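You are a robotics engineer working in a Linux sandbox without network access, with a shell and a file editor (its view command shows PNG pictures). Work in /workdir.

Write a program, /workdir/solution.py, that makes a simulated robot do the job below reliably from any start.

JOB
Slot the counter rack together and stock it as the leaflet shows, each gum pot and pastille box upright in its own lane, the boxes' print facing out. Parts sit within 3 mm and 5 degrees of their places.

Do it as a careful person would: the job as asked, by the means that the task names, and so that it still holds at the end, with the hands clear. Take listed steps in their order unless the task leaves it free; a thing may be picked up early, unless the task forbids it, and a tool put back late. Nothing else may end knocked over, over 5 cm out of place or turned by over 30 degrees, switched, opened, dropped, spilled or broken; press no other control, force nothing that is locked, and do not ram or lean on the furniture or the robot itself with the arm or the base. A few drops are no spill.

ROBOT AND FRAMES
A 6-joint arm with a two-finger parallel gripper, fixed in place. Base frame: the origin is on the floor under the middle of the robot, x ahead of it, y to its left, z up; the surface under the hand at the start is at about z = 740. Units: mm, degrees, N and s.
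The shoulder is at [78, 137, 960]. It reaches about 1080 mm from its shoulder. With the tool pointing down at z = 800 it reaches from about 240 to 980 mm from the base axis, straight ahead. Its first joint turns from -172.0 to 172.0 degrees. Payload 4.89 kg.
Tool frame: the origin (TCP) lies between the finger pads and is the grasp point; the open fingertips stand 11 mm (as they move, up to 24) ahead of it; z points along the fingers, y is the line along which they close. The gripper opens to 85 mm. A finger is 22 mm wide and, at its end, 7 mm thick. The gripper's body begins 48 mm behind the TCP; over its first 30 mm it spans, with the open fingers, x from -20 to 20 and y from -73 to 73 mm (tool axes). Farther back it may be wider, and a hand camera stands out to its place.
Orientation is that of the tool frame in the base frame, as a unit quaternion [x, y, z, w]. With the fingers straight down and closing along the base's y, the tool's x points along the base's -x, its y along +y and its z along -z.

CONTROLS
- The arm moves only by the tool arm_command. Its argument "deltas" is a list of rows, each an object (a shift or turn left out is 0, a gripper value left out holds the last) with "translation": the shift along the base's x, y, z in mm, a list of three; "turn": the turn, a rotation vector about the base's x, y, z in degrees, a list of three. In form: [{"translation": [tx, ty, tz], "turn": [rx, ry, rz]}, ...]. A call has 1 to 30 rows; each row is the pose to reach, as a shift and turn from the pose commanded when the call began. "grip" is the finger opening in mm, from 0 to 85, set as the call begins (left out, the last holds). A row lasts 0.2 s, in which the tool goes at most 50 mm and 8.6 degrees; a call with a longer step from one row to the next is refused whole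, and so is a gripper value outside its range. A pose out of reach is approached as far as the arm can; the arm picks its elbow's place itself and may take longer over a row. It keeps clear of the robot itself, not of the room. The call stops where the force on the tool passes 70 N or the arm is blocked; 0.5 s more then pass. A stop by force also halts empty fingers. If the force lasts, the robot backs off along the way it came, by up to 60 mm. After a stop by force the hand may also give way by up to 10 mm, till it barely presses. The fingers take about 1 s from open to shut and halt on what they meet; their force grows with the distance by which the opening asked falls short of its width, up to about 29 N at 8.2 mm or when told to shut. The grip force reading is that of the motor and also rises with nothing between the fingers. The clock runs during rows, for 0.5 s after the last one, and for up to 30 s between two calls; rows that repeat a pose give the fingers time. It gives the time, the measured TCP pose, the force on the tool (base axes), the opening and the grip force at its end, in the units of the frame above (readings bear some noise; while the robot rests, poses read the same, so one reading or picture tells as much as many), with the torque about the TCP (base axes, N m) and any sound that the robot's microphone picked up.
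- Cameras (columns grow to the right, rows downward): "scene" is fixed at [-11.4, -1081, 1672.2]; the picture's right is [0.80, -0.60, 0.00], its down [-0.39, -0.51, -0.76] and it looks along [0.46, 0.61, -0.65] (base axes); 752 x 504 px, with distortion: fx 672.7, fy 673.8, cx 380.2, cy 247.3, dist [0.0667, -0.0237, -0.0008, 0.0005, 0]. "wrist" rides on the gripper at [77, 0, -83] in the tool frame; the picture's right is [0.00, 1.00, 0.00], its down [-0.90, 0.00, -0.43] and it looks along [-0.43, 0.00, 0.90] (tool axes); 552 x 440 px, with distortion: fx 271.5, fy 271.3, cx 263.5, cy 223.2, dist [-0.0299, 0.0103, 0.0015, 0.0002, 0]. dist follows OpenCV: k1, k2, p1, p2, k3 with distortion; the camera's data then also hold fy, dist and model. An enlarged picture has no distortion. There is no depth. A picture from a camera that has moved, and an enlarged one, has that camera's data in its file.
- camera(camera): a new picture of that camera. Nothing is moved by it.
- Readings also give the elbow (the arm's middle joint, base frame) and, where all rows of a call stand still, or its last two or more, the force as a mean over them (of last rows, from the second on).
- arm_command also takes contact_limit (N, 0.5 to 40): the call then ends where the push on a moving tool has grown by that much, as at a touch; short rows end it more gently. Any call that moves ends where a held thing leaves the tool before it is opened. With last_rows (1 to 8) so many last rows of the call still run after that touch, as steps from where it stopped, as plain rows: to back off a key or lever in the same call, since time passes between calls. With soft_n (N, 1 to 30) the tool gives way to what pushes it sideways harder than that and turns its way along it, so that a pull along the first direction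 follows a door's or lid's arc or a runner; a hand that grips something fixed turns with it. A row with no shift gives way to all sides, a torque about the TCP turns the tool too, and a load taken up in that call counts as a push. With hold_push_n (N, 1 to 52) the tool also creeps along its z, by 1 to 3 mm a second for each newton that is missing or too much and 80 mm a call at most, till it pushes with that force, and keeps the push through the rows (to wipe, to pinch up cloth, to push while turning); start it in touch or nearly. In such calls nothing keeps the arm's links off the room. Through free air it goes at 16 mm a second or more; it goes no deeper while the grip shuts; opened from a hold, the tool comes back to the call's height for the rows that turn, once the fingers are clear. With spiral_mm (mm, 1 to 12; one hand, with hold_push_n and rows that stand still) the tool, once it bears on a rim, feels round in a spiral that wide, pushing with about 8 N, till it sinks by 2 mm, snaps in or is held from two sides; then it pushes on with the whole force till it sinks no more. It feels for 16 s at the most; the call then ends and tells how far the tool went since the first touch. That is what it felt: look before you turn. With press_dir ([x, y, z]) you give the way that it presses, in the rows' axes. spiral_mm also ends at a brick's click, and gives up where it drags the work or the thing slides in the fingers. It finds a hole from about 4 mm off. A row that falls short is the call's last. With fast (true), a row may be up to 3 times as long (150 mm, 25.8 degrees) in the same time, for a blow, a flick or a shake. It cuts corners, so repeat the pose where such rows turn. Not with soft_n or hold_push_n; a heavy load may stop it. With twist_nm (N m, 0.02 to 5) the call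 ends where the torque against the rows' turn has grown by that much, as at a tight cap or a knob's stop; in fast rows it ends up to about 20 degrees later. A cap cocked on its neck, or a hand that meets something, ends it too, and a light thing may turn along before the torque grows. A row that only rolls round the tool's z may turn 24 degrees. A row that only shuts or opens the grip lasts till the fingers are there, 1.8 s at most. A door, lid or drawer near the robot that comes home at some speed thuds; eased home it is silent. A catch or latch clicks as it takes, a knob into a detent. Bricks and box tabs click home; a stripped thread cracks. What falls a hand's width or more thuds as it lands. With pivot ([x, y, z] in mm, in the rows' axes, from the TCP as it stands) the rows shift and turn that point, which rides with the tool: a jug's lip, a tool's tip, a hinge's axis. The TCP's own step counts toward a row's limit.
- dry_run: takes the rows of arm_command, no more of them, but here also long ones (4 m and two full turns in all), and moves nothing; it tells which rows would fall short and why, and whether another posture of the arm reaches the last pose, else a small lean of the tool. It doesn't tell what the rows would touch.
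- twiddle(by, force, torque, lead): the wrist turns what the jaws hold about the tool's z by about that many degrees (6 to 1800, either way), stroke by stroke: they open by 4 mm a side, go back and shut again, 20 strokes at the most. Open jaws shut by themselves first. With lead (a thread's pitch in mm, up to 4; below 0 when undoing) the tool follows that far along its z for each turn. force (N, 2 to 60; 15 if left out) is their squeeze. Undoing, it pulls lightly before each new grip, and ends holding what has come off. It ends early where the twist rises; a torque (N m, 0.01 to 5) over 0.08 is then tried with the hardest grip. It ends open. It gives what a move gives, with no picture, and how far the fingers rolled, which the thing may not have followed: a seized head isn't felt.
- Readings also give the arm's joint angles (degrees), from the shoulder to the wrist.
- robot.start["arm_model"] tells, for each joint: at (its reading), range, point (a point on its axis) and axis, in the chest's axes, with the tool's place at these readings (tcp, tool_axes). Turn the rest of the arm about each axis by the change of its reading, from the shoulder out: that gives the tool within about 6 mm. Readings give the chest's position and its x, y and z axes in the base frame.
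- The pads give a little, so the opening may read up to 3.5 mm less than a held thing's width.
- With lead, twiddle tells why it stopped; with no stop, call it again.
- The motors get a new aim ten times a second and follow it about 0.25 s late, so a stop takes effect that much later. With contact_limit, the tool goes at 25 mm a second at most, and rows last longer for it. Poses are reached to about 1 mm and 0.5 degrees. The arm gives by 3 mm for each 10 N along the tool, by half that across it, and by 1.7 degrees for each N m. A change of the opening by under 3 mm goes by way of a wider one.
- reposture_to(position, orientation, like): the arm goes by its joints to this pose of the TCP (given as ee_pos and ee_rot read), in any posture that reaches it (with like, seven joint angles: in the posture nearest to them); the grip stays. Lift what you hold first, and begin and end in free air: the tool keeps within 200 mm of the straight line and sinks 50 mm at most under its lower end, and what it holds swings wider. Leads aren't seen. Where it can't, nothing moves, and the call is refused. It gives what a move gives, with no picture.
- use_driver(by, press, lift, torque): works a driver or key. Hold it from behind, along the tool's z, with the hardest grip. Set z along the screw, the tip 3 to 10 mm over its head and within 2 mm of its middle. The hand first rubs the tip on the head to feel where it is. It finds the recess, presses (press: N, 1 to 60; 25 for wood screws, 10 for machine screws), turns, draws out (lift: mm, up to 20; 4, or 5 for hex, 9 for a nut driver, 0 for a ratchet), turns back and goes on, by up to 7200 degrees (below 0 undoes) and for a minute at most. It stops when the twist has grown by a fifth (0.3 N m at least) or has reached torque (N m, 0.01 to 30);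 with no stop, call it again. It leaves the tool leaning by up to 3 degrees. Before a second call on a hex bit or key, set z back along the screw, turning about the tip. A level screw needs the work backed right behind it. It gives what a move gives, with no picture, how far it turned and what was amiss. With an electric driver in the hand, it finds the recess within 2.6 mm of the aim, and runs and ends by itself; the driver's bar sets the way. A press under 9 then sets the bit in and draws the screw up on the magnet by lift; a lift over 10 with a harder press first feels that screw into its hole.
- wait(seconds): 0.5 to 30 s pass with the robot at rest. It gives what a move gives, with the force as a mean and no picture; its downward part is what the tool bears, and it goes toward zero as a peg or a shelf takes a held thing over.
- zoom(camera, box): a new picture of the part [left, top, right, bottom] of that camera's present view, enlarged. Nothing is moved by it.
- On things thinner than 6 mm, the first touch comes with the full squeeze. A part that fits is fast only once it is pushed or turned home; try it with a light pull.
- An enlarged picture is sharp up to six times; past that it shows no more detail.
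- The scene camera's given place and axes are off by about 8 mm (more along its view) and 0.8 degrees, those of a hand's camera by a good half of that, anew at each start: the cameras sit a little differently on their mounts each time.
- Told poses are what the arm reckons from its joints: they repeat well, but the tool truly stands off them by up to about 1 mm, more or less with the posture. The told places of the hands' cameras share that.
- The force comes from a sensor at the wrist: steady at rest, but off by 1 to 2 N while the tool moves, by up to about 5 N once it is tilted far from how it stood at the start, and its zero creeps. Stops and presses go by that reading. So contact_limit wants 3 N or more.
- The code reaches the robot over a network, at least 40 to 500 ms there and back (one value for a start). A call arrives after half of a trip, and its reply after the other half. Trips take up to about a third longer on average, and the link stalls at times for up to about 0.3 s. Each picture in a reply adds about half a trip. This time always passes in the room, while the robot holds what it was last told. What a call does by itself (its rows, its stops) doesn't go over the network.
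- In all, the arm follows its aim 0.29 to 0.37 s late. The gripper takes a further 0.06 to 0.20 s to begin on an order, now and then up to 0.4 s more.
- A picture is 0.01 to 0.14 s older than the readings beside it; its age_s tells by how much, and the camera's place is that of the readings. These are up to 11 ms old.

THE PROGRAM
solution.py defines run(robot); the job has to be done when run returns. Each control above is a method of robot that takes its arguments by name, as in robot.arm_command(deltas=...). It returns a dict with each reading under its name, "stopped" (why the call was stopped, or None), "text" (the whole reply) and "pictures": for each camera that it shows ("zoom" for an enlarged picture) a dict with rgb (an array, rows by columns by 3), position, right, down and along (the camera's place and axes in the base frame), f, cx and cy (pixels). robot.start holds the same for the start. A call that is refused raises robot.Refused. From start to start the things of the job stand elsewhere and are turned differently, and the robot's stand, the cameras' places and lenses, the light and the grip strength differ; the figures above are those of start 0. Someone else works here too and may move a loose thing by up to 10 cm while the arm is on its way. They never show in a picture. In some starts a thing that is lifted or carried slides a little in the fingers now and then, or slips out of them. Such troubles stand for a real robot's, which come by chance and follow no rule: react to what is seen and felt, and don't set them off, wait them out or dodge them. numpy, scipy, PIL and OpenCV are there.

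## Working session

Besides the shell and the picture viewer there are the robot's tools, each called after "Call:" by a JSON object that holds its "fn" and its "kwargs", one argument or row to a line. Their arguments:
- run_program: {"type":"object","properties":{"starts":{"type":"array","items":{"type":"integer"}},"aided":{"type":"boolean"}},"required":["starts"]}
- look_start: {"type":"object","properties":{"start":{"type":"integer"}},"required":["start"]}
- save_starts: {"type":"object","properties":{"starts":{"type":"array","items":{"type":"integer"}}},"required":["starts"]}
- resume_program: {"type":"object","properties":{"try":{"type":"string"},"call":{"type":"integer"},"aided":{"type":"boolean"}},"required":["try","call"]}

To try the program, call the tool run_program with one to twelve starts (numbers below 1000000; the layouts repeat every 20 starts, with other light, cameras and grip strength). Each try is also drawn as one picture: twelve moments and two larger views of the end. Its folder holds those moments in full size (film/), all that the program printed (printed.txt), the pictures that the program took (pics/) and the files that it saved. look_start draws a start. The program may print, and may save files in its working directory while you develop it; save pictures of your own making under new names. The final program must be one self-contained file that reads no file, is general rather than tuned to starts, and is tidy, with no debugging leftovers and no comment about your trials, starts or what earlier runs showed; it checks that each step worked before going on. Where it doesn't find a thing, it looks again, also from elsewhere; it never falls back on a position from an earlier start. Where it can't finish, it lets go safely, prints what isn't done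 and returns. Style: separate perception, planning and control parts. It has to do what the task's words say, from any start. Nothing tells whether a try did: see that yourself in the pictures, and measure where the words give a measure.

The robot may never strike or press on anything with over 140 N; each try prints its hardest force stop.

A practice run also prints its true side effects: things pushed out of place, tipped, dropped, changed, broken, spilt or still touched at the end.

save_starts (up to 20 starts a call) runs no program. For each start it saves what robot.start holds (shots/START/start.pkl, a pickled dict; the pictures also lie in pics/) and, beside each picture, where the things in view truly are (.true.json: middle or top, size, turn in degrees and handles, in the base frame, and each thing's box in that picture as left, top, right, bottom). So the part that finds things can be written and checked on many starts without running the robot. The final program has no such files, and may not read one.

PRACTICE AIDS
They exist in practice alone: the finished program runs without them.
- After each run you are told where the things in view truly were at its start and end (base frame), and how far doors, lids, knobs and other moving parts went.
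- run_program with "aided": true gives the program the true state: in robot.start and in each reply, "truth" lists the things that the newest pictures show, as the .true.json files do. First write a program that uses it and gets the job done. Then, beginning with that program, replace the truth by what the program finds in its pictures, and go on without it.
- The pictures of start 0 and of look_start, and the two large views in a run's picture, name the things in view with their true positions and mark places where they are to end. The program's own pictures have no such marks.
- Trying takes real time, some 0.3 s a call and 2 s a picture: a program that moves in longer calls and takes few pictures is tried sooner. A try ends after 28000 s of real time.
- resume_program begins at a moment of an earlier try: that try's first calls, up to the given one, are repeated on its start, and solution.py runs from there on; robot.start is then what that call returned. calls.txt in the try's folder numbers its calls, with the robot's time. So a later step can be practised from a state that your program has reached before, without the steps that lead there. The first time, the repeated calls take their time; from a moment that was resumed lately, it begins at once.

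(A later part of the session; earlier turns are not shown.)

```bash
cd /workdir && cat src/a_head.py src/b_product.py
```

```text
"""Slots the counter rack together and stocks it as its leaflet shows.

Units are mm, degrees and N. Poses are 4 x 4 matrices in the robot's base frame.
The parts of this file: geometry, product, perception, planning, control, job.
"""
from contextlib import suppress
from dataclasses import dataclass, field
from itertools import chain, islice, product

import cv2
import numpy as np
from scipy.ndimage import gaussian_filter1d
from scipy.optimize import least_squares
from scipy.spatial import ConvexHull, cKDTree
from scipy.spatial.transform import Rotation


# ================================================================ geometry

def shift(x=0.0, y=0.0, z=0.0):
    pose = np.eye(4)
    pose[:3, 3] = x, y, z
    return pose


def turn(x=0.0, y=0.0, z=0.0):
    pose = np.eye(4)
    pose[:3, :3] = cv2.Rodrigues(np.radians([x, y, z]))[0]
    return pose


def nudge(six):
    """The pose made of a shift (first three) and a rotation vector (last three)."""
    pose = turn(*six[3:])
    pose[:3, 3] = six[:3]
    return pose


def as_six(pose):
    return np.r_[pose[:3, 3], Rotation.from_matrix(pose[:3, :3]).as_rotvec(degrees=True)]


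def inverse(pose):
    result = np.eye(4)
    result[:3, :3] = pose[:3, :3].T
    result[:3, 3] = -pose[:3, :3].T @ pose[:3, 3]
    return result


def apply(pose, points):
    return np.asarray(points, float) @ pose[:3, :3].T + pose[:3, 3]


def unit(vectors):
    return vectors / (np.linalg.norm(vectors, axis=-1, keepdims=True) + 1e-12)


def wrap(angle):
    return (angle + 180.0) % 360.0 - 180.0


def yaw_of(pose):
    return np.degrees(np.arctan2(pose[1, 0], pose[0, 0]))


def tilt_of(pose):
    return np.degrees(np.arccos(np.clip(pose[2, 2], -1, 1)))


def levelled(pose):
    """The pose turned so that the axis nearest to the vertical is vertical."""
    steepest = pose[:3, np.abs(pose[2, :3]).argmax()]
    axis = np.cross(steepest * np.sign(steepest[2]), [0, 0, 1])
    result = turn(*unit(axis) * np.degrees(np.arcsin(np.linalg.norm(axis)))) @ pose
    result[:3, 3] = pose[:3, 3]
    return result


def gap_between(a, b):
    """Distance and angle between two poses."""
    six = as_six(inverse(a) @ b)
    return np.linalg.norm(six[:3]), np.linalg.norm(six[3:])


def triangulate(outline):
    """Index triples that tile a counter-clockwise polygon."""
    def side(a, b, c):
        return (b[0] - a[0]) * (c[1] - a[1]) - (b[1] - a[1]) * (c[0] - a[0])

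    left, triangles = list(range(len(outline))), []
    while len(left) > 2:
        for k in range(len(left)):
            ear = left[k - 2], left[k - 1], left[k]
            a, b, c = (outline[i] for i in ear)
            if side(a, b, c) > -1e-9 and not any(
                    min(side(a, b, outline[i]), side(b, c, outline[i]), side(c, a, outline[i])) > -1e-9
                    for i in left if i not in ear):
                break
        triangles.append(ear)
        left.remove(ear[1])
    return triangles


def scatter(triangles, count):
    """Points spread evenly over triangles, and the normals there."""
    normals = np.cross(triangles[:, 1] - triangles[:, 0], triangles[:, 2] - triangles[:, 0])
    areas = np.linalg.norm(normals, axis=1).cumsum()
    chosen = np.searchsorted(areas, (np.arange(count) + 0.5) / count * areas[-1])
    weights = np.random.default_rng(0).dirichlet([1, 1, 1], count)
    return (triangles[chosen] * weights[:, :, None]).sum(1), unit(normals[chosen])


class Shape:
    """A solid as triangles, and as points along its edges with the two faces that meet there."""

    def __init__(self, triangles, edges, spacing=3.0):
        self.triangles = np.array(triangles, float)
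        self.vertices = np.unique(self.triangles.reshape(-1, 3), axis=0)
        self.low, self.high = self.vertices.min(0), self.vertices.max(0)
        self.middle = (self.low + self.high) / 2
        samples = []
        for a, b, first, second in edges:
            a, b = np.array(a, float), np.array(b, float)
            count = int(np.linalg.norm(b - a) / spacing) + 1
            samples += [(a + (b - a) * (k + 1) / (count + 1), unit(b - a), first, second) for k in range(count)]
        self.points, self.tangents, self.first, self.second = np.array(samples, float).transpose(1, 0, 2)
        self.skin, self.normals = scatter(self.triangles, int(np.ptp(self.vertices, axis=0).sum() ** 2 / 30))


def resting(shape, rotation):
    """The pose of a turned shape that rests on the plane z = 0, centred on the origin."""
    corners = apply(rotation, shape.vertices)
    foot = corners[corners[:, 2] < corners[:, 2].min() + 3]
    return shift(*-(foot.min(0) + foot.max(0))[:2] / 2, -corners[:, 2].min()) @ rotation


def prism(outline, axis, low, high):
    """Triangles and convex edges of a counter-clockwise outline drawn out along one axis."""
    def point(flat, level):
        return np.insert(np.array(flat, float), axis, level)

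    outline = np.array(outline, float)
    steps = unit(np.roll(outline, -1, 0) - outline)
    normals = steps[:, ::-1] * [1, -1]
    triangles = [[point(outline[i], level) for i in tile] for tile in triangulate(outline) for level in (low, high)]
    edges = []
    for k, (a, b) in enumerate(zip(outline, np.roll(outline, -1, 0))):
        triangles += [[point(a, low), point(b, low), point(b, high)], [point(a, low), point(b, high), point(a, high)]]
        for level, sign in ((low, -1), (high, 1)):
            edges.append((point(a, level), point(b, level), point(normals[k], 0), point((0, 0), sign)))
        if normals[k - 1] @ steps[k] < 0:
            edges.append((point(a, low), point(a, high), point(normals[k - 1], 0), point(normals[k], 0)))
    return triangles, edges


def block(xs, ys, zs):
    return prism([(xs[0], ys[0]), (xs[1], ys[0]), (xs[1], ys[1]), (xs[0], ys[1])], 2, *zs)


def joined(*solids):
    return [t for solid in solids for t in solid[0]], [e for solid in solids for e in solid[1]]


# ================================================================ product
# The rack's frame lies under the middle of its base: x to the customer's right, y to the back.
# A plate's frame lies in the middle of its lower edge: x along it, z up.

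TABLE_Z = 740.0
SLOT_XS = (-97.5, -32.5, 32.5, 97.5)
SLOT_FLOOR, LOW_TIER, HIGH_TIER, STEP_Y = 8.0, 18.0, 43.0, -5.0
FRONT_NOTCH, MIDDLE_NOTCH, BACK_NOTCH = -53.0, 3.0, 53.0
GROOVE_PITCH, GROOVE_FLOOR, STAND_HEIGHT = 38.0, 8.0, 18.0
UPRIGHTS, CROSSPIECES, STOCK = ("divider", "side panel"), ("rail", "header"), ("box", "pot")
SYMMETRIES = {"rail": (0, 180), "header": (0, 180), "box": (0, 180), "pot": range(0, 360, 10)}
PRINT_BANDS = {"box": ((10, 16), (24, 49), (59, 67)), "pot": ((8, 30),)}


def notch(x, mouth, end):
    """Outline of a chamfered notch, in counter-clockwise order of the plate's outline."""
    s = np.sign(mouth - end)
    half = [(4.9 * s, mouth), (2.9 * s, mouth - 3 * s), (2.9 * s, end)]
    return [(x + dx, z) for dx, z in half] + [(x - dx, z) for dx, z in reversed(half)]


def upright_shape(front, middle, back):
    rise = [(42.5, back), (12.5, middle)] if back > middle else []
    outline = [(-65, 2), (-63, 0), (63, 0), (65, 2), (65, back), *notch(BACK_NOTCH, back, 48), *rise,
               *notch(MIDDLE_NOTCH, middle, 48), (-11.5, middle), (-39.5, front),
               *notch(FRONT_NOTCH, front, 23), (-65, front)]
    return Shape(*prism(outline, 1, -2.5, 2.5), spacing=2.0)


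def crosspiece_shape(height, corner):
    outline = [(-112, 2), (-110, 0), *(p for x in SLOT_XS for p in notch(x, 0, 13.5)), (110, 0), (112, 2),
               (112, height - corner), (112 - corner, height), (corner - 112, height), (-112, height - corner)]
    return Shape(*prism(outline, 1, -2.5, 2.5), spacing=2.0)


def base_shape():
    up, triangles, edges = (0, 0, 1), [], []
    walls = [-118] + [x + s * 3.9 for x in SLOT_XS for s in (-1, 1)] + [118]
    for side, top in ((-1, LOW_TIER), (1, HIGH_TIER)):
        rim, end = side * 74, side * 65.6
        triangles += block((-118, 118), sorted((end, rim)), (0, top))[0]
        edges.append(((-118, rim, top), (118, rim, top), up, (0, side, 0)))
        for xs in zip(walls[::2], walls[1::2]):
            triangles += block(xs, sorted((STEP_Y, end)), (0, top))[0]
            if side > 0:
                edges.append(((xs[0], STEP_Y, top), (xs[1], STEP_Y, top), up, (0, -1, 0)))
        for s in (-1, 1):
            edges.append(((s * 118, rim, top), (s * 118, STEP_Y, top), up, (s, 0, 0)))
            edges += [((x + s * 2.85, end, top - 1), (x + s * 2.85, STEP_Y, top - 1), up, (-s, 0, 0))
                      for x in SLOT_XS]
        edges += [((x - 2.85, end, top), (x + 2.85, end, top), up, (0, -side, 0)) for x in SLOT_XS]
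    return Shape(triangles, edges)


def pot_shape():
    angles = np.radians(np.arange(0, 360, 15))
    circle = np.c_[np.cos(angles), np.sin(angles)]
    return Shape(*joined(prism(20.1 * circle, 2, 1.5, 48), prism(18.5 * circle, 2, 53, 69)))


def stand_shape(length, width):
    return Shape(*block((-length / 2, length / 2), (-width / 2, width / 2), (0, STAND_HEIGHT)))


SHAPES = {
    "base": base_shape(),
    "divider": upright_shape(36, 61, 61),
    "side panel": upright_shape(44, 74, 94),
    "rail": crosspiece_shape(28, 3),
    "header": crosspiece_shape(130, 12),
    "box": Shape(*block((-22.8, 22.8), (-15.8, 15.8), (0.2, 79.8))),
    "pot": pot_shape(),
    "panel stand": stand_shape(100, 158),
    "rail stand": stand_shape(150, 120),
}


@dataclass(eq=False)
class Thing:
    """A thing on the table, in a holder (a stand, the rack) or in the hand."""
    kind: str
    colour: str
    local: np.ndarray = field(default_factory=shift)
    holder: object = None
    load: list = field(default_factory=list)

    @property
    def name(self):
        return f"{self.colour} {self.kind}"

    @property
    def shape(self):
        return SHAPES[self.kind]

    @property
    def pose(self):
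        return self.holder.pose @ self.local if self.holder else self.local

    @pose.setter
    def pose(self, pose):
        self.local = inverse(self.holder.pose) @ pose if self.holder else pose

    @property
    def centre(self):
        return apply(self.pose, self.shape.middle)

    @property
    def corners(self):
        return np.concatenate([apply(t.pose, t.shape.vertices) for t in [self, *self.load]])

    @property
    def surface(self):
        """Points on the edges, and on the faces that are about level."""
        pose, shape = self.pose, self.shape
        points = apply(pose, np.r_[shape.points, shape.skin[np.abs(shape.normals @ pose[2, :3]) > 0.5]])
        return points[points[:, 2] > TABLE_Z + 2]

    def matches(self, pose):
        """Whether the thing lies at a pose, well within what the job allows."""
        error, middle = inverse(pose) @ self.pose, self.shape.middle
        yaw = 0 if self.kind == "pot" else min(abs(wrap(yaw_of(error) - a)) for a in SYMMETRIES.get(self.kind, (0,)))
        return np.linalg.norm(apply(error, middle) - middle) < 2.2 and max(yaw, tilt_of(error)) < 4

    def hand_to(self, holder, local=None):
        pose = self.pose if local is None else holder.pose @ local
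        if self.holder:
            self.holder.load.remove(self)
        if holder:
            holder.load.append(self)
        self.holder = holder
        self.pose = pose

    def members(self):
        """The thing and what it holds, each with its pose in the thing's frame."""
        return [(self, np.eye(4))] + [(part, part.local) for part in self.load]


def settled(shape, pose):
    """A seen pose, made level where it nearly is, and then set on the table where it nearly is."""
    level = levelled(pose @ shift(*shape.middle)) @ shift(*-shape.middle)
    pose = level if np.linalg.norm(apply(level, shape.vertices) - apply(pose, shape.vertices), axis=1).max() < 2.2 else pose
    gap = apply(pose, shape.vertices)[:, 2].min() - TABLE_Z - shape.low[2] * abs(pose[2, 2])
    return shift(z=-gap) @ pose if gap < 2.5 else pose


def groove_offsets(stand):
    count = round(2 * stand.shape.high[1] / GROOVE_PITCH)
    return (np.arange(count) - (count - 1) / 2) * GROOVE_PITCH


def fingertip(opening):
    """How far the fingertips stand ahead of the TCP."""
    return np.sqrt(57.15 ** 2 - (opening / 2 - 5.3) ** 2) - 32.7


def finger_blocks(opening):
    """The fingers and their links as (xs, ys, zs) blocks in the tool frame."""
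    tip, inner = fingertip(opening), opening / 2
    outer = 62 + inner / 4
    one_side = [(11, inner, inner + 7, tip - 38, tip), (7.5, inner, inner + 13.5, tip - 38, tip - 6),
                (14, inner, inner + 30, tip - 48, tip - 37), (14, inner, (inner + 32 + outer) / 2, -43, tip - 48),
                (20, inner / 2, inner + 16, -60, tip - 58), (14, 0, outer, -85, -43), (20, 0, 42, -95, -48)]
    return [((-x, x), sorted((s * y0, s * y1)), (z0, z1)) for x, y0, y1, z0, z1 in one_side for s in (-1, 1)]


HOUSING_BLOCKS = [((-38, 38), (-40, 40), (-190, -92)), ((38, 100), (-14, 14), (-125, -78)),
                  ((-55, -30), (-14, 14), (-120, -80)), ((-45, 45), (-45, 45), (-300, -190))]
```

```bash
cd /workdir && cat src/d_plan.py
```

```text
GRIP_WIDTHS = {"box": 46.0, "pot": 37.6}
# Where a part can be pinched: x and z in its frame, the axis along which the fingers close, and its width there.
HOLDS = {
    "box": [(0, z, axis, width) for z in (40, 60, 20) for axis, width in ((0, 46), (1, 32))] + [(0, 40, 2, 80)],
    "pot": [(0, z, 1, 40.2) for z in (32, 16, 42)] + [(0, 35, 2, 70)],
    "divider": [(1, 48, 1, 5), (-30, 28, 1, 5), (40, 48, 1, 5), (0, 14, 1, 5),
                (15, 30.5, 2, 61), (38, 30.5, 2, 61), (-44, 18, 2, 36), (-61, 18, 2, 36)],
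    "side panel": [(10, 55, 1, 5), (-35, 30, 1, 5), (45, 70, 1, 5), (0, 14, 1, 5),
                   (-7, 37, 2, 74), (-44, 22, 2, 44), (-61, 22, 2, 44)],
    "rail": [(0, 25.5, 1, 5), (0, 14, 1, 5), (0, 14, 2, 28), (-60, 14, 2, 28), (60, 14, 2, 28)],
    "header": [(0, 115, 1, 5), (0, 30, 1, 5), (-80, 100, 1, 5), (80, 100, 1, 5)],
}


def leaflet_steps():
    """Kind, colour and place in the rack of every part, in the leaflet's order."""
    across = turn(z=90)
    return ([("divider", "white", shift(x, 0, SLOT_FLOOR) @ across) for x in SLOT_XS[1:3]]
            + [("side panel", "teal", shift(x, 0, SLOT_FLOOR) @ across) for x in SLOT_XS[::3]]
            + [("rail", "yellow", shift(0, MIDDLE_NOTCH, HIGH_TIER)), ("rail", "yellow", shift(0, FRONT_NOTCH, LOW_TIER)),
               ("header", "teal", shift(0, BACK_NOTCH, HIGH_TIER))]
            + [("box", c, shift(x, 27.5, HIGH_TIER)) for c, x in (("purple", 65), ("red", 0), ("orange", -65))]
            + [("pot", c, shift(x, -27.8, LOW_TIER)) for c, x in (("blue", 65), ("green", 0), ("pink", -65))])


@dataclass
class Grasp:
    """The tool's pose in a thing's frame, the thing's width there, and how much the grasp is disliked."""
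    tool: np.ndarray
    width: float
    cost: float = 0.0
    at_end: bool = False
    edgewise: bool = False

    @property
    def opening(self):
        return self.width + 4.5

    @property
    def least(self):
        """The opening below which nothing is between the fingers."""
        return max(self.width - 4.0, 2.5)

    @property
    def closing(self):
        """The opening to ask for: a gentle squeeze, except on a plate."""
        return self.width - (8.0 if self.edgewise else 5.0)


def pinch(point, yaw, pitch, width, at_end=False):
    """The grasp that has a point of the thing between the pads, 9 mm from their ends."""
    tool = shift(*point) @ turn(z=yaw) @ turn(y=-pitch) @ DOWN @ shift(z=9 - fingertip(width))
    return Grasp(tool, width, abs(pitch) / 5, at_end)


def top_grasps(kind):
    width = GRIP_WIDTHS.get(kind, 5.0)
    if kind == "pot":
        return [pinch((0, 0, 61), 0, pitch, width) for pitch in (0, 10, 20, 25, 30, 35, 40, 50)]
    if kind == "box":
        return [pinch((0, -2, 69), yaw, pitch, width) for yaw in (90, -90) for pitch in (0, 10, -10, 20, -20, 30, 40)]
    point = {"divider": (1, 0, 50.5), "side panel": (8, 0, 48), "rail": (0, 0, 21.5), "header": (0, 0, 98)}[kind]
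    return [pinch(point, yaw, pitch, width) for yaw in (0, 180) for pitch in (0, 10, 20, 30)]


def end_grasps():
    """Slanting grasps at the end of a rail, for where the header board leaves no room above it."""
    return [pinch((inset - 112, 0, 15), 0, pitch, 5.0, True) for inset, pitch in ((1, 30), (3, 35), (5, 40), (7, 45))]


def free_grasps(kind, pose):
    """Grasps from whichever side is up, for a part that lies any way."""
    grasps, up = [], pose[2, :3]
    for number, (x, z, axis, width) in enumerate(HOLDS[kind]):
        closing, point, edgewise = np.eye(3)[axis], np.array([x, 0.0, z]), axis == 2 and kind not in STOCK
        if edgewise or (kind, axis) == ("pot", 1):
            closing = unit(np.cross(up, (1, 0, 0) if edgewise else (1e-3, 0, 1)))
        if abs(closing @ up) > 0.75 or (edgewise and abs(closing[2]) < 0.6):
            continue
        down = unit((closing @ up) * closing - up)
        if edgewise:
            point, width = point + down * width / 2 * abs(up[2]), np.abs(closing) @ (0, 5, width)
        for side, pitch in product((1, -1), (0, 20, -20, 38, -38, 45, -45, 52, -52)):
            tool = shift(*point)
            tool[:3, :3] = np.c_[np.cross(side * closing, down), side * closing, down] @ turn(y=pitch)[:3, :3]
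            if edgewise:
                # From edge to edge of a flat plate, only the lowest corners of the fingertips reach beside it.
                tool = tool @ shift(11 * np.sign(pitch), 0, -fingertip(width))
                grasps += [Grasp(shift(*depth * down) @ tool, width, number / 2 + 12 / depth, edgewise=True)
                           for depth in (2.1, 7)]
            else:
                grasps.append(Grasp(tool @ shift(z=8 - fingertip(width)), width, number / 2))
    return grasps


def raised(tool, height):
    """The tool's pose at some height above a grasp, in the plane of the pads."""
    way = (0, 0, 1) - tool[2, 1] * tool[:3, 1]
    return shift(*height * way / way[2]) @ tool


class Zone:
    """The part of the room that is known to be free: over the things as they first stood, and up to the robot."""

    def __init__(self, points, shoulder):
        self.table = cv2.convexHull(np.float32(points[:, :2]))
        self.air = cv2.convexHull(np.float32(np.r_[points, [shoulder]][:, :2]))

    def excess(self, point, hull=None):
        """How far a point lies outside."""
        return -cv2.pointPolygonTest(self.air if hull is None else hull, tuple(point[:2]), True)

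    def confined(self, pose, margin):
        """The pose shifted toward the middle till it lies no more than a margin outside."""
        while self.excess(pose[:3, 3]) > margin:
            pose = shift(*10 * unit(self.air.mean((0, 1)) - pose[:2, 3])) @ pose
        return pose


class Obstacles:
    """Distances from the hand and the wrist to the things on the table."""

    def __init__(self, things, kinematics, zone):
        points = np.concatenate([[[0, 0, 0]]] + [t.surface for t in things])
        self.points = points[np.unique(np.int32(points / 3), axis=0, return_index=True)[1]]
        self.kinematics, self.zone = kinematics, zone

    def distances(self, points):
        """The level distance from each point to the nearest obstacle."""
        return cKDTree(self.points[:, :2]).query(points[:, :2])[0]

    def clearance(self, tool, opening):
        """The least gap while the hand comes down to a pose."""
        blocks = np.array(finger_blocks(opening) + HOUSING_BLOCKS, float)
        middles, halves = blocks.mean(2), np.ptp(blocks, axis=2) / 2
        gaps = [30.0, (apply(tool, middles)[:, 2] - halves @ np.abs(tool[2, :3])).min() - TABLE_Z + 1]
        points = apply(inverse(tool), self.points)
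        way = np.arange(0, 130, 8)[:, None] * (inverse(tool) @ raised(tool, 1))[:3, 3]
        for middle, half in zip(middles, halves):
            near = points[np.all(np.abs(points - middle - way[-1] / 2) < half + np.abs(way[-1]) / 2 + 7, axis=1)]
            if len(near):
                gaps.append((np.abs(near - middle - way[:, None]) - half).max(2).min())
            if min(gaps) < 0:
                return min(gaps)
        joints = self.kinematics.wrist_joints(tool)
        for centre in np.r_[joints, (joints[1:] + joints[:-1]) / 2]:
            gaps += [np.linalg.norm(self.points - centre, axis=1).min() - 70, centre[2] - 70 - TABLE_Z]
        return min(gaps)

    def cost(self, tool, opening):
        """How awkward it is to bring the hand down to a pose; infinite where it cannot be done."""
        kinematics, lean = self.kinematics, 180 - tilt_of(tool)
        if lean > 56 or self.zone.excess(apply(tool, (0, 0, -250))) > max(self.zone.excess(tool[:3, 3]), 0) + 45:
            return np.inf
        if not (kinematics.reaches(tool) and kinematics.reaches(raised(tool, 45))):
            return np.inf
        gap = self.clearance(tool, opening)
        if gap < 0.5:
            return np.inf
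        return max(0.0, 6 - gap) ** 2 / 5 + abs(kinematics.solve(tool)[1]) / 150 + (lean / 30) ** 2 + 8 * abs(tool[2, 1])


@dataclass
class Move:
    """One grasp that takes a thing to a place in a holder or, with no holder, on the table.

    The thing's poses at the source and at the place are each turned by one of its symmetries to suit the arm.
    """
    thing: Thing
    grasp: Grasp
    source: np.ndarray
    holder: Thing
    place: np.ndarray

    @property
    def target(self):
        return self.holder.pose @ self.place if self.holder else self.place


class Planner:
    """Works out the moves for one part, with the other things as they stand now.

    Misses are poses of the tool at which a grasp has failed.
    """

    def __init__(self, thing, others, kinematics, zone, misses=()):
        self.thing, self.others, self.kinematics, self.zone, self.misses = thing, others, kinematics, zone, misses
        self.base = next(t for t in others if t.kind == "base")
        self.stands = [t for t in others if t.kind.endswith("stand")]
        self.obstacles = Obstacles(others, kinematics, zone)

    def moves(self, place):
        """Moves that bring the part to its place in the rack, then those that prepare for that, best first."""
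        thing, kind = self.thing, self.thing.kind
        standing = tilt_of(thing.pose) < 15
        if standing and not thing.holder and kind not in STOCK:
            yield from self.transfers(top_grasps(kind), self.grooves(self.stands))
        if standing:
            yield from self.transfers(top_grasps(kind), [(self.base, self.base.pose @ place)])
        if kind == "rail" and standing and thing.holder in self.stands:
            yield from self.transfers(end_grasps(), self.grooves([thing.holder]))
        else:
            yield from self.stock_turns() if kind in STOCK else self.plate_turns()
        yield from self.clearances()

    def stock_turns(self):
        """Moves to an empty place: upright, or else lying with its top toward the robot, or else away from it."""
        kind, tilt = self.thing.kind, tilt_of(self.thing.pose)
        grasps = free_grasps(kind, self.thing.pose) + (top_grasps(kind) if tilt < 45 else [])
        for pitch, yaws in ((0, [0]), (-90, [0, 30, -30]), (90, [30, -30])):
            rests = [turn(z=yaw) @ turn(y=pitch) @ turn(z=roll) for yaw in yaws for roll in ([0, 90] if kind == "box" else [0])]
            yield from self.transfers(grasps, self.table_places(rests))

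    def plate_turns(self):
        """Moves that stand a fallen plate upright, or first on its end, or else lay it where there is room."""
        def stances(pitches):
            yield from (place for pitch in pitches for place in self.grooves(self.stands, pitch))
            if kind in UPRIGHTS or not pitches[0]:
                yield from self.table_places([turn(z=yaw) @ turn(y=pitches[0]) for yaw in (135, -135, 45, -45)])

        kind = self.thing.kind
        grasps, upright = free_grasps(kind, self.thing.pose), list(stances([0]))
        yield from self.transfers(grasps, upright)
        for move in self.transfers(grasps, stances([90, -90])):
            if any(self.transfers(free_grasps(kind, move.target), upright, move.target)):
                yield move
        rests = [turn(z=yaw) @ turn(x=roll) for yaw in (0, 180) for roll in (90, -90)]
        yield from self.transfers(grasps, self.table_places(rests))

    def clearances(self):
        """Moves that take a standing neighbour out of the way."""
        thing = self.thing
        near = Obstacles([thing], self.kinematics, self.zone)
        gaps = {t: near.distances(t.surface).min() for t in self.others
                if t.kind in HOLDS and t.holder is not self.base and tilt_of(t.pose) < 15}
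        for other in sorted((t for t in gaps if gaps[t] < 50), key=lambda t: gaps[t] - t.shape.high[2] / 4):
            planner = Planner(other, [thing] + [t for t in self.others if t is not other], self.kinematics, self.zone)
            grooves = [] if other.kind in STOCK else planner.grooves(self.stands)
            places = chain(grooves, planner.table_places([turn(z=yaw) for yaw in (0, 90)]))
            yield from (move for move in planner.transfers(top_grasps(other.kind), places)
                        if near.distances(apply(move.target, other.shape.points)).min() > gaps[other] + 25)

    def transfers(self, grasps, targets, source=None):
        """For each (holder, pose) target that one grasp can serve, the best such move."""
        thing = self.thing
        source = thing.pose if source is None else source
        turns = [turn(z=angle) for angle in SYMMETRIES.get(thing.kind, (0,))]

        def best_turn(pose, grasp):
            cost, pose = min(((self.obstacles.cost(pose @ t @ grasp.tool, grasp.opening), pose @ t) for t in turns),
                             key=lambda option: option[0])
            if cost < np.inf:
                itself = Obstacles([Thing(thing.kind, thing.colour, pose)], self.kinematics, self.zone)
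                cost += 0 if itself.clearance(pose @ grasp.tool, grasp.opening + 4) > 0 else np.inf
                cost += 3 * sum(all(np.less(gap_between(pose @ grasp.tool, miss), 6)) for miss in self.misses)
            return cost, pose

        takes = [(grasp, *best_turn(source, grasp)) for grasp in grasps]
        takes = sorted(((grasp.cost + cost, grasp, pose) for grasp, cost, pose in takes), key=lambda take: take[0])
        for holder, target in targets:
            best, least = None, np.inf
            for take, grasp, pose in takes:
                if take >= least:
                    break
                put, turned = best_turn(target, grasp)
                if take + put < least:
                    best = Move(thing, grasp, pose, holder, inverse(holder.pose) @ turned if holder else turned)
                    least = take + put
            if best:
                yield best

    def grooves(self, stands, pitch=0):
        """Places in the stands where the plate can stand, upright or pitched onto an end, roomiest first."""
        plate, places = self.thing, []
        rest = resting(plate.shape, turn(y=pitch))
        yaws = (0,) if plate.kind in SYMMETRIES else (0, 180)
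        for stand in stands:
            around = Obstacles([t for t in self.others if t is not stand], self.kinematics, self.zone)
            for y, x, yaw in product(groove_offsets(stand), (0, -20, 20), yaws):
                pose = stand.pose @ shift(x, y, GROOVE_FLOOR) @ turn(z=yaw) @ rest
                room = around.distances(apply(pose, plate.shape.points)).min()
                if room > 8 and (pitch or any(around.clearance(pose @ g.tool, g.opening) > 2
                                              for g in top_grasps(plate.kind) if not g.cost)):
                    places.append((abs(x) - min(room, 50), stand, pose))
        return [place[1:] for place in sorted(places, key=lambda p: p[0])]

    def table_places(self, rests):
        """Empty places on the table that a leaning hand can get at, best first. The rests face away from the robot."""
        thing, kinematics = self.thing, self.kinematics
        spots = np.mgrid[-500:501:30, -700:701:30, 0:1].reshape(3, -1).T + self.base.pose[:3, 3]
        room = self.obstacles.distances(spots) - np.ptp(thing.shape.vertices, axis=0).max() / 2
        order = np.argsort(np.linalg.norm(spots - thing.centre, axis=1) - 5 * np.minimum(room, 70))
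        frames = (shift(*spot[:2], TABLE_Z) @ turn(z=kinematics.bearing(spot)) for spot in spots[order[room[order] > 15]]
                  if self.zone.excess(spot, self.zone.table) < 10)
        usable = (frame for frame in frames
                  if all(self.obstacles.cost(frame @ shift(z=35) @ turn(y=-lean) @ DOWN, 60) < np.inf for lean in (0, 45)))
        return ((None, frame @ resting(thing.shape, rest)) for frame in islice(usable, 16) for rest in rests)
```

```bash
cd /workdir && cat src/d_kin.py src/e_arm.py src/f_bench.py
```

```text
# ================================================================ planning

DOWN = turn(y=180)


class Kinematics:
    """Reach and wrist angle of the arm, in the posture that it has at the start."""

    ROLL_LIMIT = 166.0

    def __init__(self, start):
        model = start["arm_model"]
        points, axes = np.array(model["point"]), np.array(model["axis"])
        across = axes[1]

        def span(a, b):
            return np.linalg.norm(np.cross(points[b] - points[a], across))

        self.shoulder = points[0] + start["chest position"]
        self.length = span(1, 3) + span(3, 4)
        self.sideways = (points[5] - points[0]) @ across
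        self.wrist = abs((points[6] - points[5]) @ axes[5])
        self.hand = (np.array(model["tcp"]) - points[5]) @ axes[6]

    def wrist_joints(self, pose):
        """The middles of the three wrist housings, from the hand to the forearm."""
        first = pose[:3, 3] - self.hand * pose[:3, 2]
        x, y, _ = first - self.shoulder
        swing = np.arctan2(y, x) - np.arcsin(min(1.0, self.sideways / np.hypot(x, y)))
        left = np.array([-np.sin(swing), np.cos(swing), 0])
        second = first - self.wrist * unit(np.cross(pose[:3, 2], left))
        return np.array([first, second, second - self.sideways * left])

    def solve(self, pose):
        """First joint's angle, last joint's angle, and the reach that is to spare."""
        first, second, third = self.wrist_joints(pose)
        link, stretch = second - first, np.linalg.norm(third - self.shoulder)
        roll = np.degrees(np.arctan2(np.cross(link, pose[:3, 0]) @ pose[:3, 2], link @ pose[:3, 0]))
        room = np.hypot(*(first - self.shoulder)[:2]) - 230
        return self.bearing(third), roll, min(self.length - stretch, stretch - 170, room)

    def reaches(self, pose, spare=8.0):
        _, roll, margin = self.solve(pose)
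        return abs(roll) <= self.ROLL_LIMIT and margin >= spare

    def bearing(self, point):
        return np.degrees(np.arctan2(point[1] - self.shoulder[1], point[0] - self.shoulder[0]))

    def leaned(self, pose):
        """The pose with the fingers leaning outward as little as brings it within reach."""
        bearing = np.radians(self.bearing(pose[:3, 3]))
        for lean in range(0, 62, 2):
            result = turn(lean * np.sin(bearing), -lean * np.cos(bearing)) @ pose
            result[:3, 3] = pose[:3, 3]
            if self.solve(result)[2] >= 8.0:
                return result
        return pose

    def line(self, start, goal, step, angle):
        """Poses from start to goal, turning the way round that the last joint allows."""
        def split(pose):
            axis = np.cross([0, 0, -1], pose[:3, 2])
            lean = unit(axis) * np.degrees(np.arctan2(np.linalg.norm(axis), -pose[2, 2]))
            return lean, yaw_of(turn(*-lean) @ pose @ DOWN)

        (lean0, yaw0), (lean1, yaw1) = split(start), split(goal)
        (swing0, roll0, _), (swing1, roll1, _) = self.solve(start), self.solve(goal)
        allowed = swing1 - swing0 - roll1 + roll0
        spin = allowed + wrap(yaw1 - yaw0 - allowed)
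        way = goal[:3, 3] - start[:3, 3]
        count = int(max(np.linalg.norm(way) / step, (abs(spin) + np.linalg.norm(lean1 - lean0)) / angle))
        speeds = np.array([1 / 3, 2 / 3] + [1] * (count - 1) + [2 / 3, 1 / 3] if count else [1.0])
        return [shift(*(start[:3, 3] + s * way)) @ turn(*(lean0 + s * (lean1 - lean0))) @ turn(z=yaw0 + s * spin) @ DOWN
                for s in speeds.cumsum() / speeds.sum()]


# ================================================================ control

class Trouble(Exception):
    """A step did not work out as planned."""


class Dropped(Trouble):
    """The load has left the fingers."""


class Arm:
    """Moves the tool to absolute poses. Its pose is the measured one, its aim the one last commanded."""

    def __init__(self, robot):
        self.robot = robot
        self.kinematics = Kinematics(robot.start)
        self.load, self.grasp = [], None
        self.read(robot.start)
        self.aim = self.pose

    def read(self, reading):
        self.reading = reading
        self.opening = reading["grip_width"]
        self.pose = shift(*reading["ee_pos"])
        self.pose[:3, :3] = Rotation.from_quat(reading["ee_rot"]).as_matrix()

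    def follow(self, poses, **options):
        """Goes through the poses; tells whether the last one was reached with no stop."""
        for first in range(0, len(poses), 30):
            part = poses[first:first + 30]
            rows = [{"translation": (p[:3, 3] - self.aim[:3, 3]).tolist(),
                     "turn": as_six(p @ inverse(self.aim))[3:].tolist()} for p in part]
            try:
                self.read(self.robot.arm_command(deltas=rows, **options))
            except self.robot.Refused as refusal:
                raise Trouble(f"the arm refused a move ({refusal})") from refusal
            distance, angle = gap_between(part[-1], self.pose)
            stop = self.reading["stopped"] or ""
            reached = not stop and distance < 9 and angle < 2
            if "row's line" in stop and angle < 2:
                way = unit(part[-1][:3, 3] - self.aim[:3, 3])
                self.aim = shift(*way * (way @ (self.pose - self.aim)[:3, 3])) @ self.aim
            else:
                self.aim = part[-1] if reached else self.pose
            if self.load and ("left the tool" in stop or self.opening < self.grasp.least):
                raise Dropped(f"the {self.load[0].name} slipped out of the fingers")
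            if not reached:
                return False
        return True

    def path(self, goals, step, angle):
        poses = [self.aim]
        for goal in goals:
            poses += self.kinematics.line(poses[-1], goal, step, angle)
        return poses[1:]

    def move(self, *goals, step=45.0, **options):
        """Goes through free air."""
        if not self.follow(self.path(goals, step, 8.0), **options):
            raise Trouble("the arm was stopped on its way")
        error = as_six(inverse(self.aim) @ self.pose)
        self.aim = self.aim @ nudge(error * (0.3 if np.linalg.norm(error) < 1.2 else 0.8))

    def feel(self, goal, force, step=5.0):
        """Goes slowly toward a pose; tells whether it met that much force before it got there."""
        return not self.follow(self.path([goal], step, 2.0), contact_limit=force)

    def press(self, goal):
        """Aims at a pose close by, whatever is in the way, and gives the force on the tool there."""
        self.follow(self.path([goal], 4.0, 2.0) + [goal] * 4)
        return np.array(self.reading.get("mean force", self.reading["ft_force"]))

    def grip(self, opening):
        self.follow([self.aim], grip=float(np.clip(opening, 0, 85)))
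        return self.opening


class Eyes:
    """Takes views with the two cameras."""

    def __init__(self, robot, arm):
        self.robot, self.arm = robot, arm
        self.first = robot.start["pictures"]
        self.white = {name: table_colour(self.first[name]) for name in ("scene", "wrist")}
        self.correction = {"scene": np.eye(4), "wrist": np.eye(4)}
        self.mounts = [inverse(arm.pose) @ camera_pose(self.first["wrist"])]
        self.mount = self.mounts[0]

    def average_mount(self):
        self.mount = self.mount @ nudge(np.mean([as_six(inverse(self.mount) @ m) for m in self.mounts], axis=0))

    def look(self, camera="wrist", points=None, margin=15):
        """A view enlarged to the points, or else a whole one."""
        lens = self.first[camera]
        size = np.array(lens["rgb"].shape[1::-1])
        box = np.r_[0, 0, size]
        if points is not None:
            pose = self.arm.pose @ self.mount if camera == "wrist" else camera_pose(lens)
            local = apply(inverse(pose @ self.correction[camera]), points)
            pixels = local[:, :2] / np.maximum(local[:, 2:], 1) * lens["f"] + (lens["cx"], lens["cy"])
            margin = np.maximum(margin, (130 - np.ptp(pixels, axis=0)) / 2)
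            low = np.clip(pixels.min(0) - margin, 0, size - 130)
            box = np.r_[low, np.clip(pixels.max(0) + margin, low + 130, size)]
        picture = self.robot.zoom(camera=camera, box=[int(v) for v in box])["pictures"]["zoom"]
        blocks = finger_blocks(self.arm.opening)
        if camera == "wrist":
            self.mounts.append(inverse(self.arm.pose) @ camera_pose(picture))
            self.arm.pose = camera_pose(picture) @ inverse(self.mount)
        else:
            blocks += HOUSING_BLOCKS
        hand = apply(self.arm.pose, joined(*[block(*b) for b in blocks])[0])
        return View(picture, self.white[camera], self.correction[camera], hand)


class Bench:
    """Keeps track of where everything is, and goes to look."""

    def __init__(self, arm, eyes):
        self.arm, self.eyes, self.kinematics = arm, eyes, arm.kinematics
        self.base = Thing("base", "brown")
        self.stands = [Thing("panel stand", "wood"), Thing("rail stand", "wood")]
        grooves = ([("divider", "white", -0.5), ("divider", "white", 0.5),
                    ("side panel", "teal", -1.5), ("side panel", "teal", 1.5)],
                   [("rail", "yellow", 1), ("rail", "yellow", 0), ("header", "teal", -1)])
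        for stand, plates in zip(self.stands, grooves):
            for kind, colour, groove in plates:
                Thing(kind, colour).hand_to(stand, shift(0, groove * GROOVE_PITCH, GROOVE_FLOOR))
        self.stock = [Thing(kind, colour) for kind, colour, _ in leaflet_steps() if kind in STOCK]
        self.parts = [plate for stand in self.stands for plate in stand.load] + self.stock
        self.unseen = [self.base, *self.stands, *self.stock]
        self.zone, self.misses = None, []

    def things(self, without=None):
        """All that has been seen, but for one thing and its load."""
        return [t for t in [self.base, *self.stands, *self.parts]
                if not {t, t.holder or t} & {without, *self.unseen}]

    def planner(self, part):
        return Planner(part, self.things(part), self.kinematics, self.zone, self.misses)

    def lose(self, thing):
        thing.hand_to(None)
        if thing not in self.unseen:
            self.unseen.append(thing)

    def safe_height(self, *goals):
        """The height of the TCP at which the hand and its load pass over everything, turned as now or as in a goal."""
        tops = [t.corners[:, 2].max() for t in self.things() if t not in self.arm.load]
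        hanging = [tool[2, 3] - apply(tool @ t.local, t.shape.vertices)[:, 2].min()
                   for t in self.arm.load for tool in (self.arm.pose, *goals)]
        return max(tops + [TABLE_Z + (180 if self.unseen else 100)]) + max(hanging + [30]) + 25

    def travel(self, goal, **options):
        """Up, across and down to a pose in free air."""
        height = self.safe_height(goal)
        if np.hypot(*(goal - self.arm.aim)[:2, 3]) < 15 and gap_between(goal, self.arm.aim)[1] < 10:
            height = 0
        vias = [self.kinematics.leaned(raised(pose, height - pose[2, 3]))
                for pose in (self.arm.aim, goal) if pose[2, 3] < height - 3]
        self.arm.move(*vias, goal, **options)

    def hover(self, pose, **options):
        """Goes to the safe height above a pose."""
        self.travel(self.kinematics.leaned(raised(pose, max(self.safe_height(pose) - pose[2, 3], 100))), **options)

    def viewpoint(self, point, height=1030.0, yaw=0.0, aside=-20.0):
        """A pose from which the hand camera looks down on a point, with the hand that far to the camera's side."""
        ahead = shift(*point[:2], max(height, self.safe_height())) @ turn(z=self.kinematics.bearing(point) - 12)
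        for back in range(0, 500, 20):
            pose = ahead @ shift(-back) @ turn(y=-back / 10) @ turn(z=yaw) @ shift(-aside) @ DOWN
            if self.zone:
                pose = self.zone.confined(pose, 30)
            if self.kinematics.solve(pose)[2] > 25:
                break
        return pose

    def note(self, view, things, doubt=1.0):
        """Searches a view for things standing on the table; gives those that it shows."""
        shown = []
        for thing in things:
            found = search(view, thing, standing_poses(thing.kind), self.things(thing) if doubt == 1 else (), doubt)
            if found.good and view.shows(apply(found.pose, thing.shape.vertices)).mean() > 0.7:
                middle = thing.shape.middle
                centre = view.on_level(view.project(apply(found.pose, middle)), TABLE_Z + middle[2])
                thing.pose = shift(*centre) @ turn(z=yaw_of(found.pose)) @ shift(*-middle)
                shown.append(thing)
        self.unseen = [t for t in self.unseen if t not in shown]
        return shown

    def find(self, thing):
        """Looks where a thing was, through the scene camera, and all round; tells whether it was found."""
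        def from_above():
            self.travel(self.viewpoint(thing.centre))
            return self.note(self.eyes.look(), [thing])

        self.lose(thing)
        if self.zone and thing in self.parts:
            return self.trace(thing)
        if thing.pose[2, 3] and from_above():
            return True
        middle = self.arm.pose[:3, 3] if self.base in self.unseen else self.base.centre
        for yaw in (0, -70, 70, -140, 140):
            if self.note(self.eyes.look("scene"), [thing], doubt=8) and from_above():
                return True
            self.travel(self.kinematics.leaned(self.viewpoint(middle, 1120, yaw) @ turn(y=-15)))
            if self.note(self.eyes.look(), [thing]) and from_above():
                return True
        self.lose(thing)
        return False

    def calibrate(self):
        """Finds how the hand camera sits on its mount, by seeing the base from four sides."""
        base, sightings = self.base, []
        above = shift(*base.centre[:2], 1000) @ turn(z=self.kinematics.bearing(base.centre) - 14)
        for side in (shift(-170, 0, -20) @ turn(y=-20), turn(z=120), turn(), turn(z=-120)):
            self.travel(self.kinematics.leaned(above @ side @ DOWN))
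            view = self.eyes.look(points=apply(base.pose, base.shape.vertices), margin=20)
            rough = search(view, base, standing_poses("base"), self.things(base), doubt=8).pose
            sight = unit(rough[:3, 3] - view.eye)
            found = max((fit([view], base, shift(*sight * far) @ rough, (1.5, 1.5, 2, 0.5, 0.5, 1), self.things(base))
                         for far in (-12, -8, -4, 0, 4, 8, 12)), key=lambda f: f.edges)
            found = fit([view], base, found.pose, (1, 1, 2, 0.5, 0.5, 0.5), self.things(base))
            if found.edges < 0.8:
                return False
            sightings.append((view, found.pose))
        correction, pose, disagreement = mount_correction(sightings)
        if disagreement > 3.5:
            return False
        self.eyes.correction["wrist"], base.pose = correction, pose
        self.eyes.average_mount()
        return True

    def survey(self):
        """Finds everything, first roughly through the scene camera and then with the calibrated hand camera."""
        scene = View(self.eyes.first["scene"], self.eyes.white["scene"], np.eye(4))
        rough = {thing: thing.centre for thing in self.note(scene, self.unseen, doubt=8)}
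        if not any(self.find(self.base) and self.calibrate() for _ in range(4)):
            raise Trouble("the rack's base was not found")
        waiting = [*self.stands, *self.stock]
        while waiting:
            thing = min(waiting, key=lambda t: (t in self.unseen, np.linalg.norm(t.centre - self.arm.pose[:3, 3])))
            shown = []
            if thing not in self.unseen:
                self.travel(self.viewpoint(thing.centre, 1080))
                shown = self.note(self.eyes.look(), waiting)
            if thing not in shown:
                self.find(thing)
            waiting = [t for t in waiting if t is not thing and t not in shown]
        self.zone = Zone(np.concatenate([t.corners for t in self.things()]), self.kinematics.shoulder)
        if rough:
            self.eyes.correction["scene"] = scene_correction(scene, [(seen, t.centre) for t, seen in rough.items()])

    def trace(self, part):
        """Finds a part that was moved or has fallen, however it lies; tells whether it was found."""
        was, tried = part.pose, []
        origin = part.centre
        for point, yaw in ((origin, 0), (self.base.centre, 120), (self.stands[0].centre, -60), (self.stands[1].centre, 60)):
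            self.travel(self.viewpoint(point, 1080, yaw), grip=85.0)
            patches = [(np.linalg.norm((place - origin)[:2]) - 300 * share, place) for camera in ("wrist", "scene")
                       for share, place in glimpses(self.eyes.look(camera), part, self.things())
                       if self.zone.excess(place, self.zone.table) < 300]
            for _, place in sorted(patches, key=lambda patch: patch[0])[:3]:
                if all(np.linalg.norm(place - other) > 30 for other in tried):
                    tried.append(place)
                    if self.study(part, place):
                        return True
        part.pose = was
        return False

    def study(self, part, place):
        """Looks at a place from three sides; tells whether the part lies there."""
        radius = np.linalg.norm(part.shape.high - part.shape.middle)
        around = place + (radius + 20) * np.r_[np.eye(3), -np.eye(3)[:2]]
        part.pose, views = shift(*(place - part.shape.middle)), []
        for yaw in (-80, 0, 80):
            self.travel(self.viewpoint(place, 900 + radius, yaw, 45))
            views.append(self.eyes.look(points=around))
        found = tumbled_fit(views, self.eyes.look("scene", around), part, self.things())
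        if found.edges < 0.42 or found.cover < (0.12 if part.kind == "header" else 0.45):
            return False
        part.pose = settled(part.shape, found.pose)
        self.unseen.remove(part)
        return True

    def follow(self, view, thing):
        """The best fit of a thing near where it was."""
        others, frame = self.things(thing), shift(*thing.centre)
        if thing.holder and thing.kind not in STOCK:
            foot = shift(*thing.centre[:2], thing.corners[:, 2].min()) @ turn(z=yaw_of(thing.pose @ turn(z=90)) + 90)
            found = refit([view], thing, (1.5, 0.3, 0.1, 0.7, 0.05, 0.15), (10, 0.3, 0.1, 0.7, 0.05, 0.15), others, foot, 0.04)
            slide = as_six(inverse(foot) @ found.pose @ inverse(thing.pose) @ foot) * (1, 1, 0, 0, 0, 1)
            return Fit(foot @ nudge(slide) @ inverse(foot) @ thing.pose, found.edges, max(found.cover, 0.5))
        if thing in self.parts:
            return fit([view], thing, thing.pose, (2.5, 2.5, 0.01, 0.01, 0.01, 4), others, frame)
        thing.pose = levelled(thing.pose)
        return refit([view], thing, (0.6, 0.6, 0.1, 0.05, 0.05, 0.2), (2.5, 2.5, 0.1, 0.05, 0.05, 1), others, frame)

    def refine(self, view, thing):
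        found = self.follow(view, thing)
        if not found.good:
            self.lose(thing)
            raise Trouble(f"the {thing.name} is not where it was")
        thing.pose = found.pose if thing in self.parts else levelled(found.pose)

    def refresh(self):
        """Checks the things below the hand, and finds those that were moved; tells whether there were any."""
        view, moved = self.eyes.look(), []
        for thing in [t for t in self.things() if not t.holder]:
            if view.shows(apply(thing.pose, thing.shape.points[::5]), triangles_of(self.things(thing))).mean() < 0.7:
                continue
            here = self.follow(view, thing)
            gone = here.cover < (0.1 if thing.kind == "header" else 0.3) or gap_between(here.pose, thing.pose)[0] > 5
            if not gone and here.edges < 0.6 and tilt_of(thing.pose) < 1:
                there = search(view, thing, standing_poses(thing.kind), self.things(thing))
                gone = there.good and there.score > here.score and gap_between(there.pose, here.pose)[0] > 4
            if gone:
                moved.append(thing)
        for thing in moved:
            self.lose(thing)
        for thing in moved:
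            self.find(thing)
        return bool(moved)

    def both_views(self, holder, near, far):
        """Views of a holder by the hand camera, which updates its pose, and by the scene camera, lined up on it."""
        wrist, scene = self.eyes.look(points=near), self.eyes.look("scene", far, 5)
        found = self.follow(wrist, holder)
        if found.good:
            holder.pose = found.pose
        found = fit([scene], holder, holder.pose, (1.2, 1.2, 0.05, 0.02, 0.02, 0.02), self.things(holder))
        scene.pose = holder.pose @ inverse(found.pose) @ scene.pose
        return [wrist, scene] if found.good else [wrist]

    def inspect(self, parts):
        """Sees how parts sit in the rack, from a second side where one seems out of place."""
        for x in (-60, 60):
            if parts:
                self.travel(self.viewpoint(apply(self.base.pose, (x, -70, 0)), 1010), grip=85.0)
                views = self.both_views(self.base, self.base.corners, self.base.corners)
                poses = {part: seat_of(views, part, self.things(part)) for part in parts}
                parts = [part for part in parts if poses[part] is None or not part.matches(poses[part])]
        for part in parts:
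            if poses[part] is None:
                self.lose(part)
            else:
                part.pose = poses[part]

    def seated(self, part, place):
        return part not in self.unseen and part.matches(self.base.pose @ place)
```

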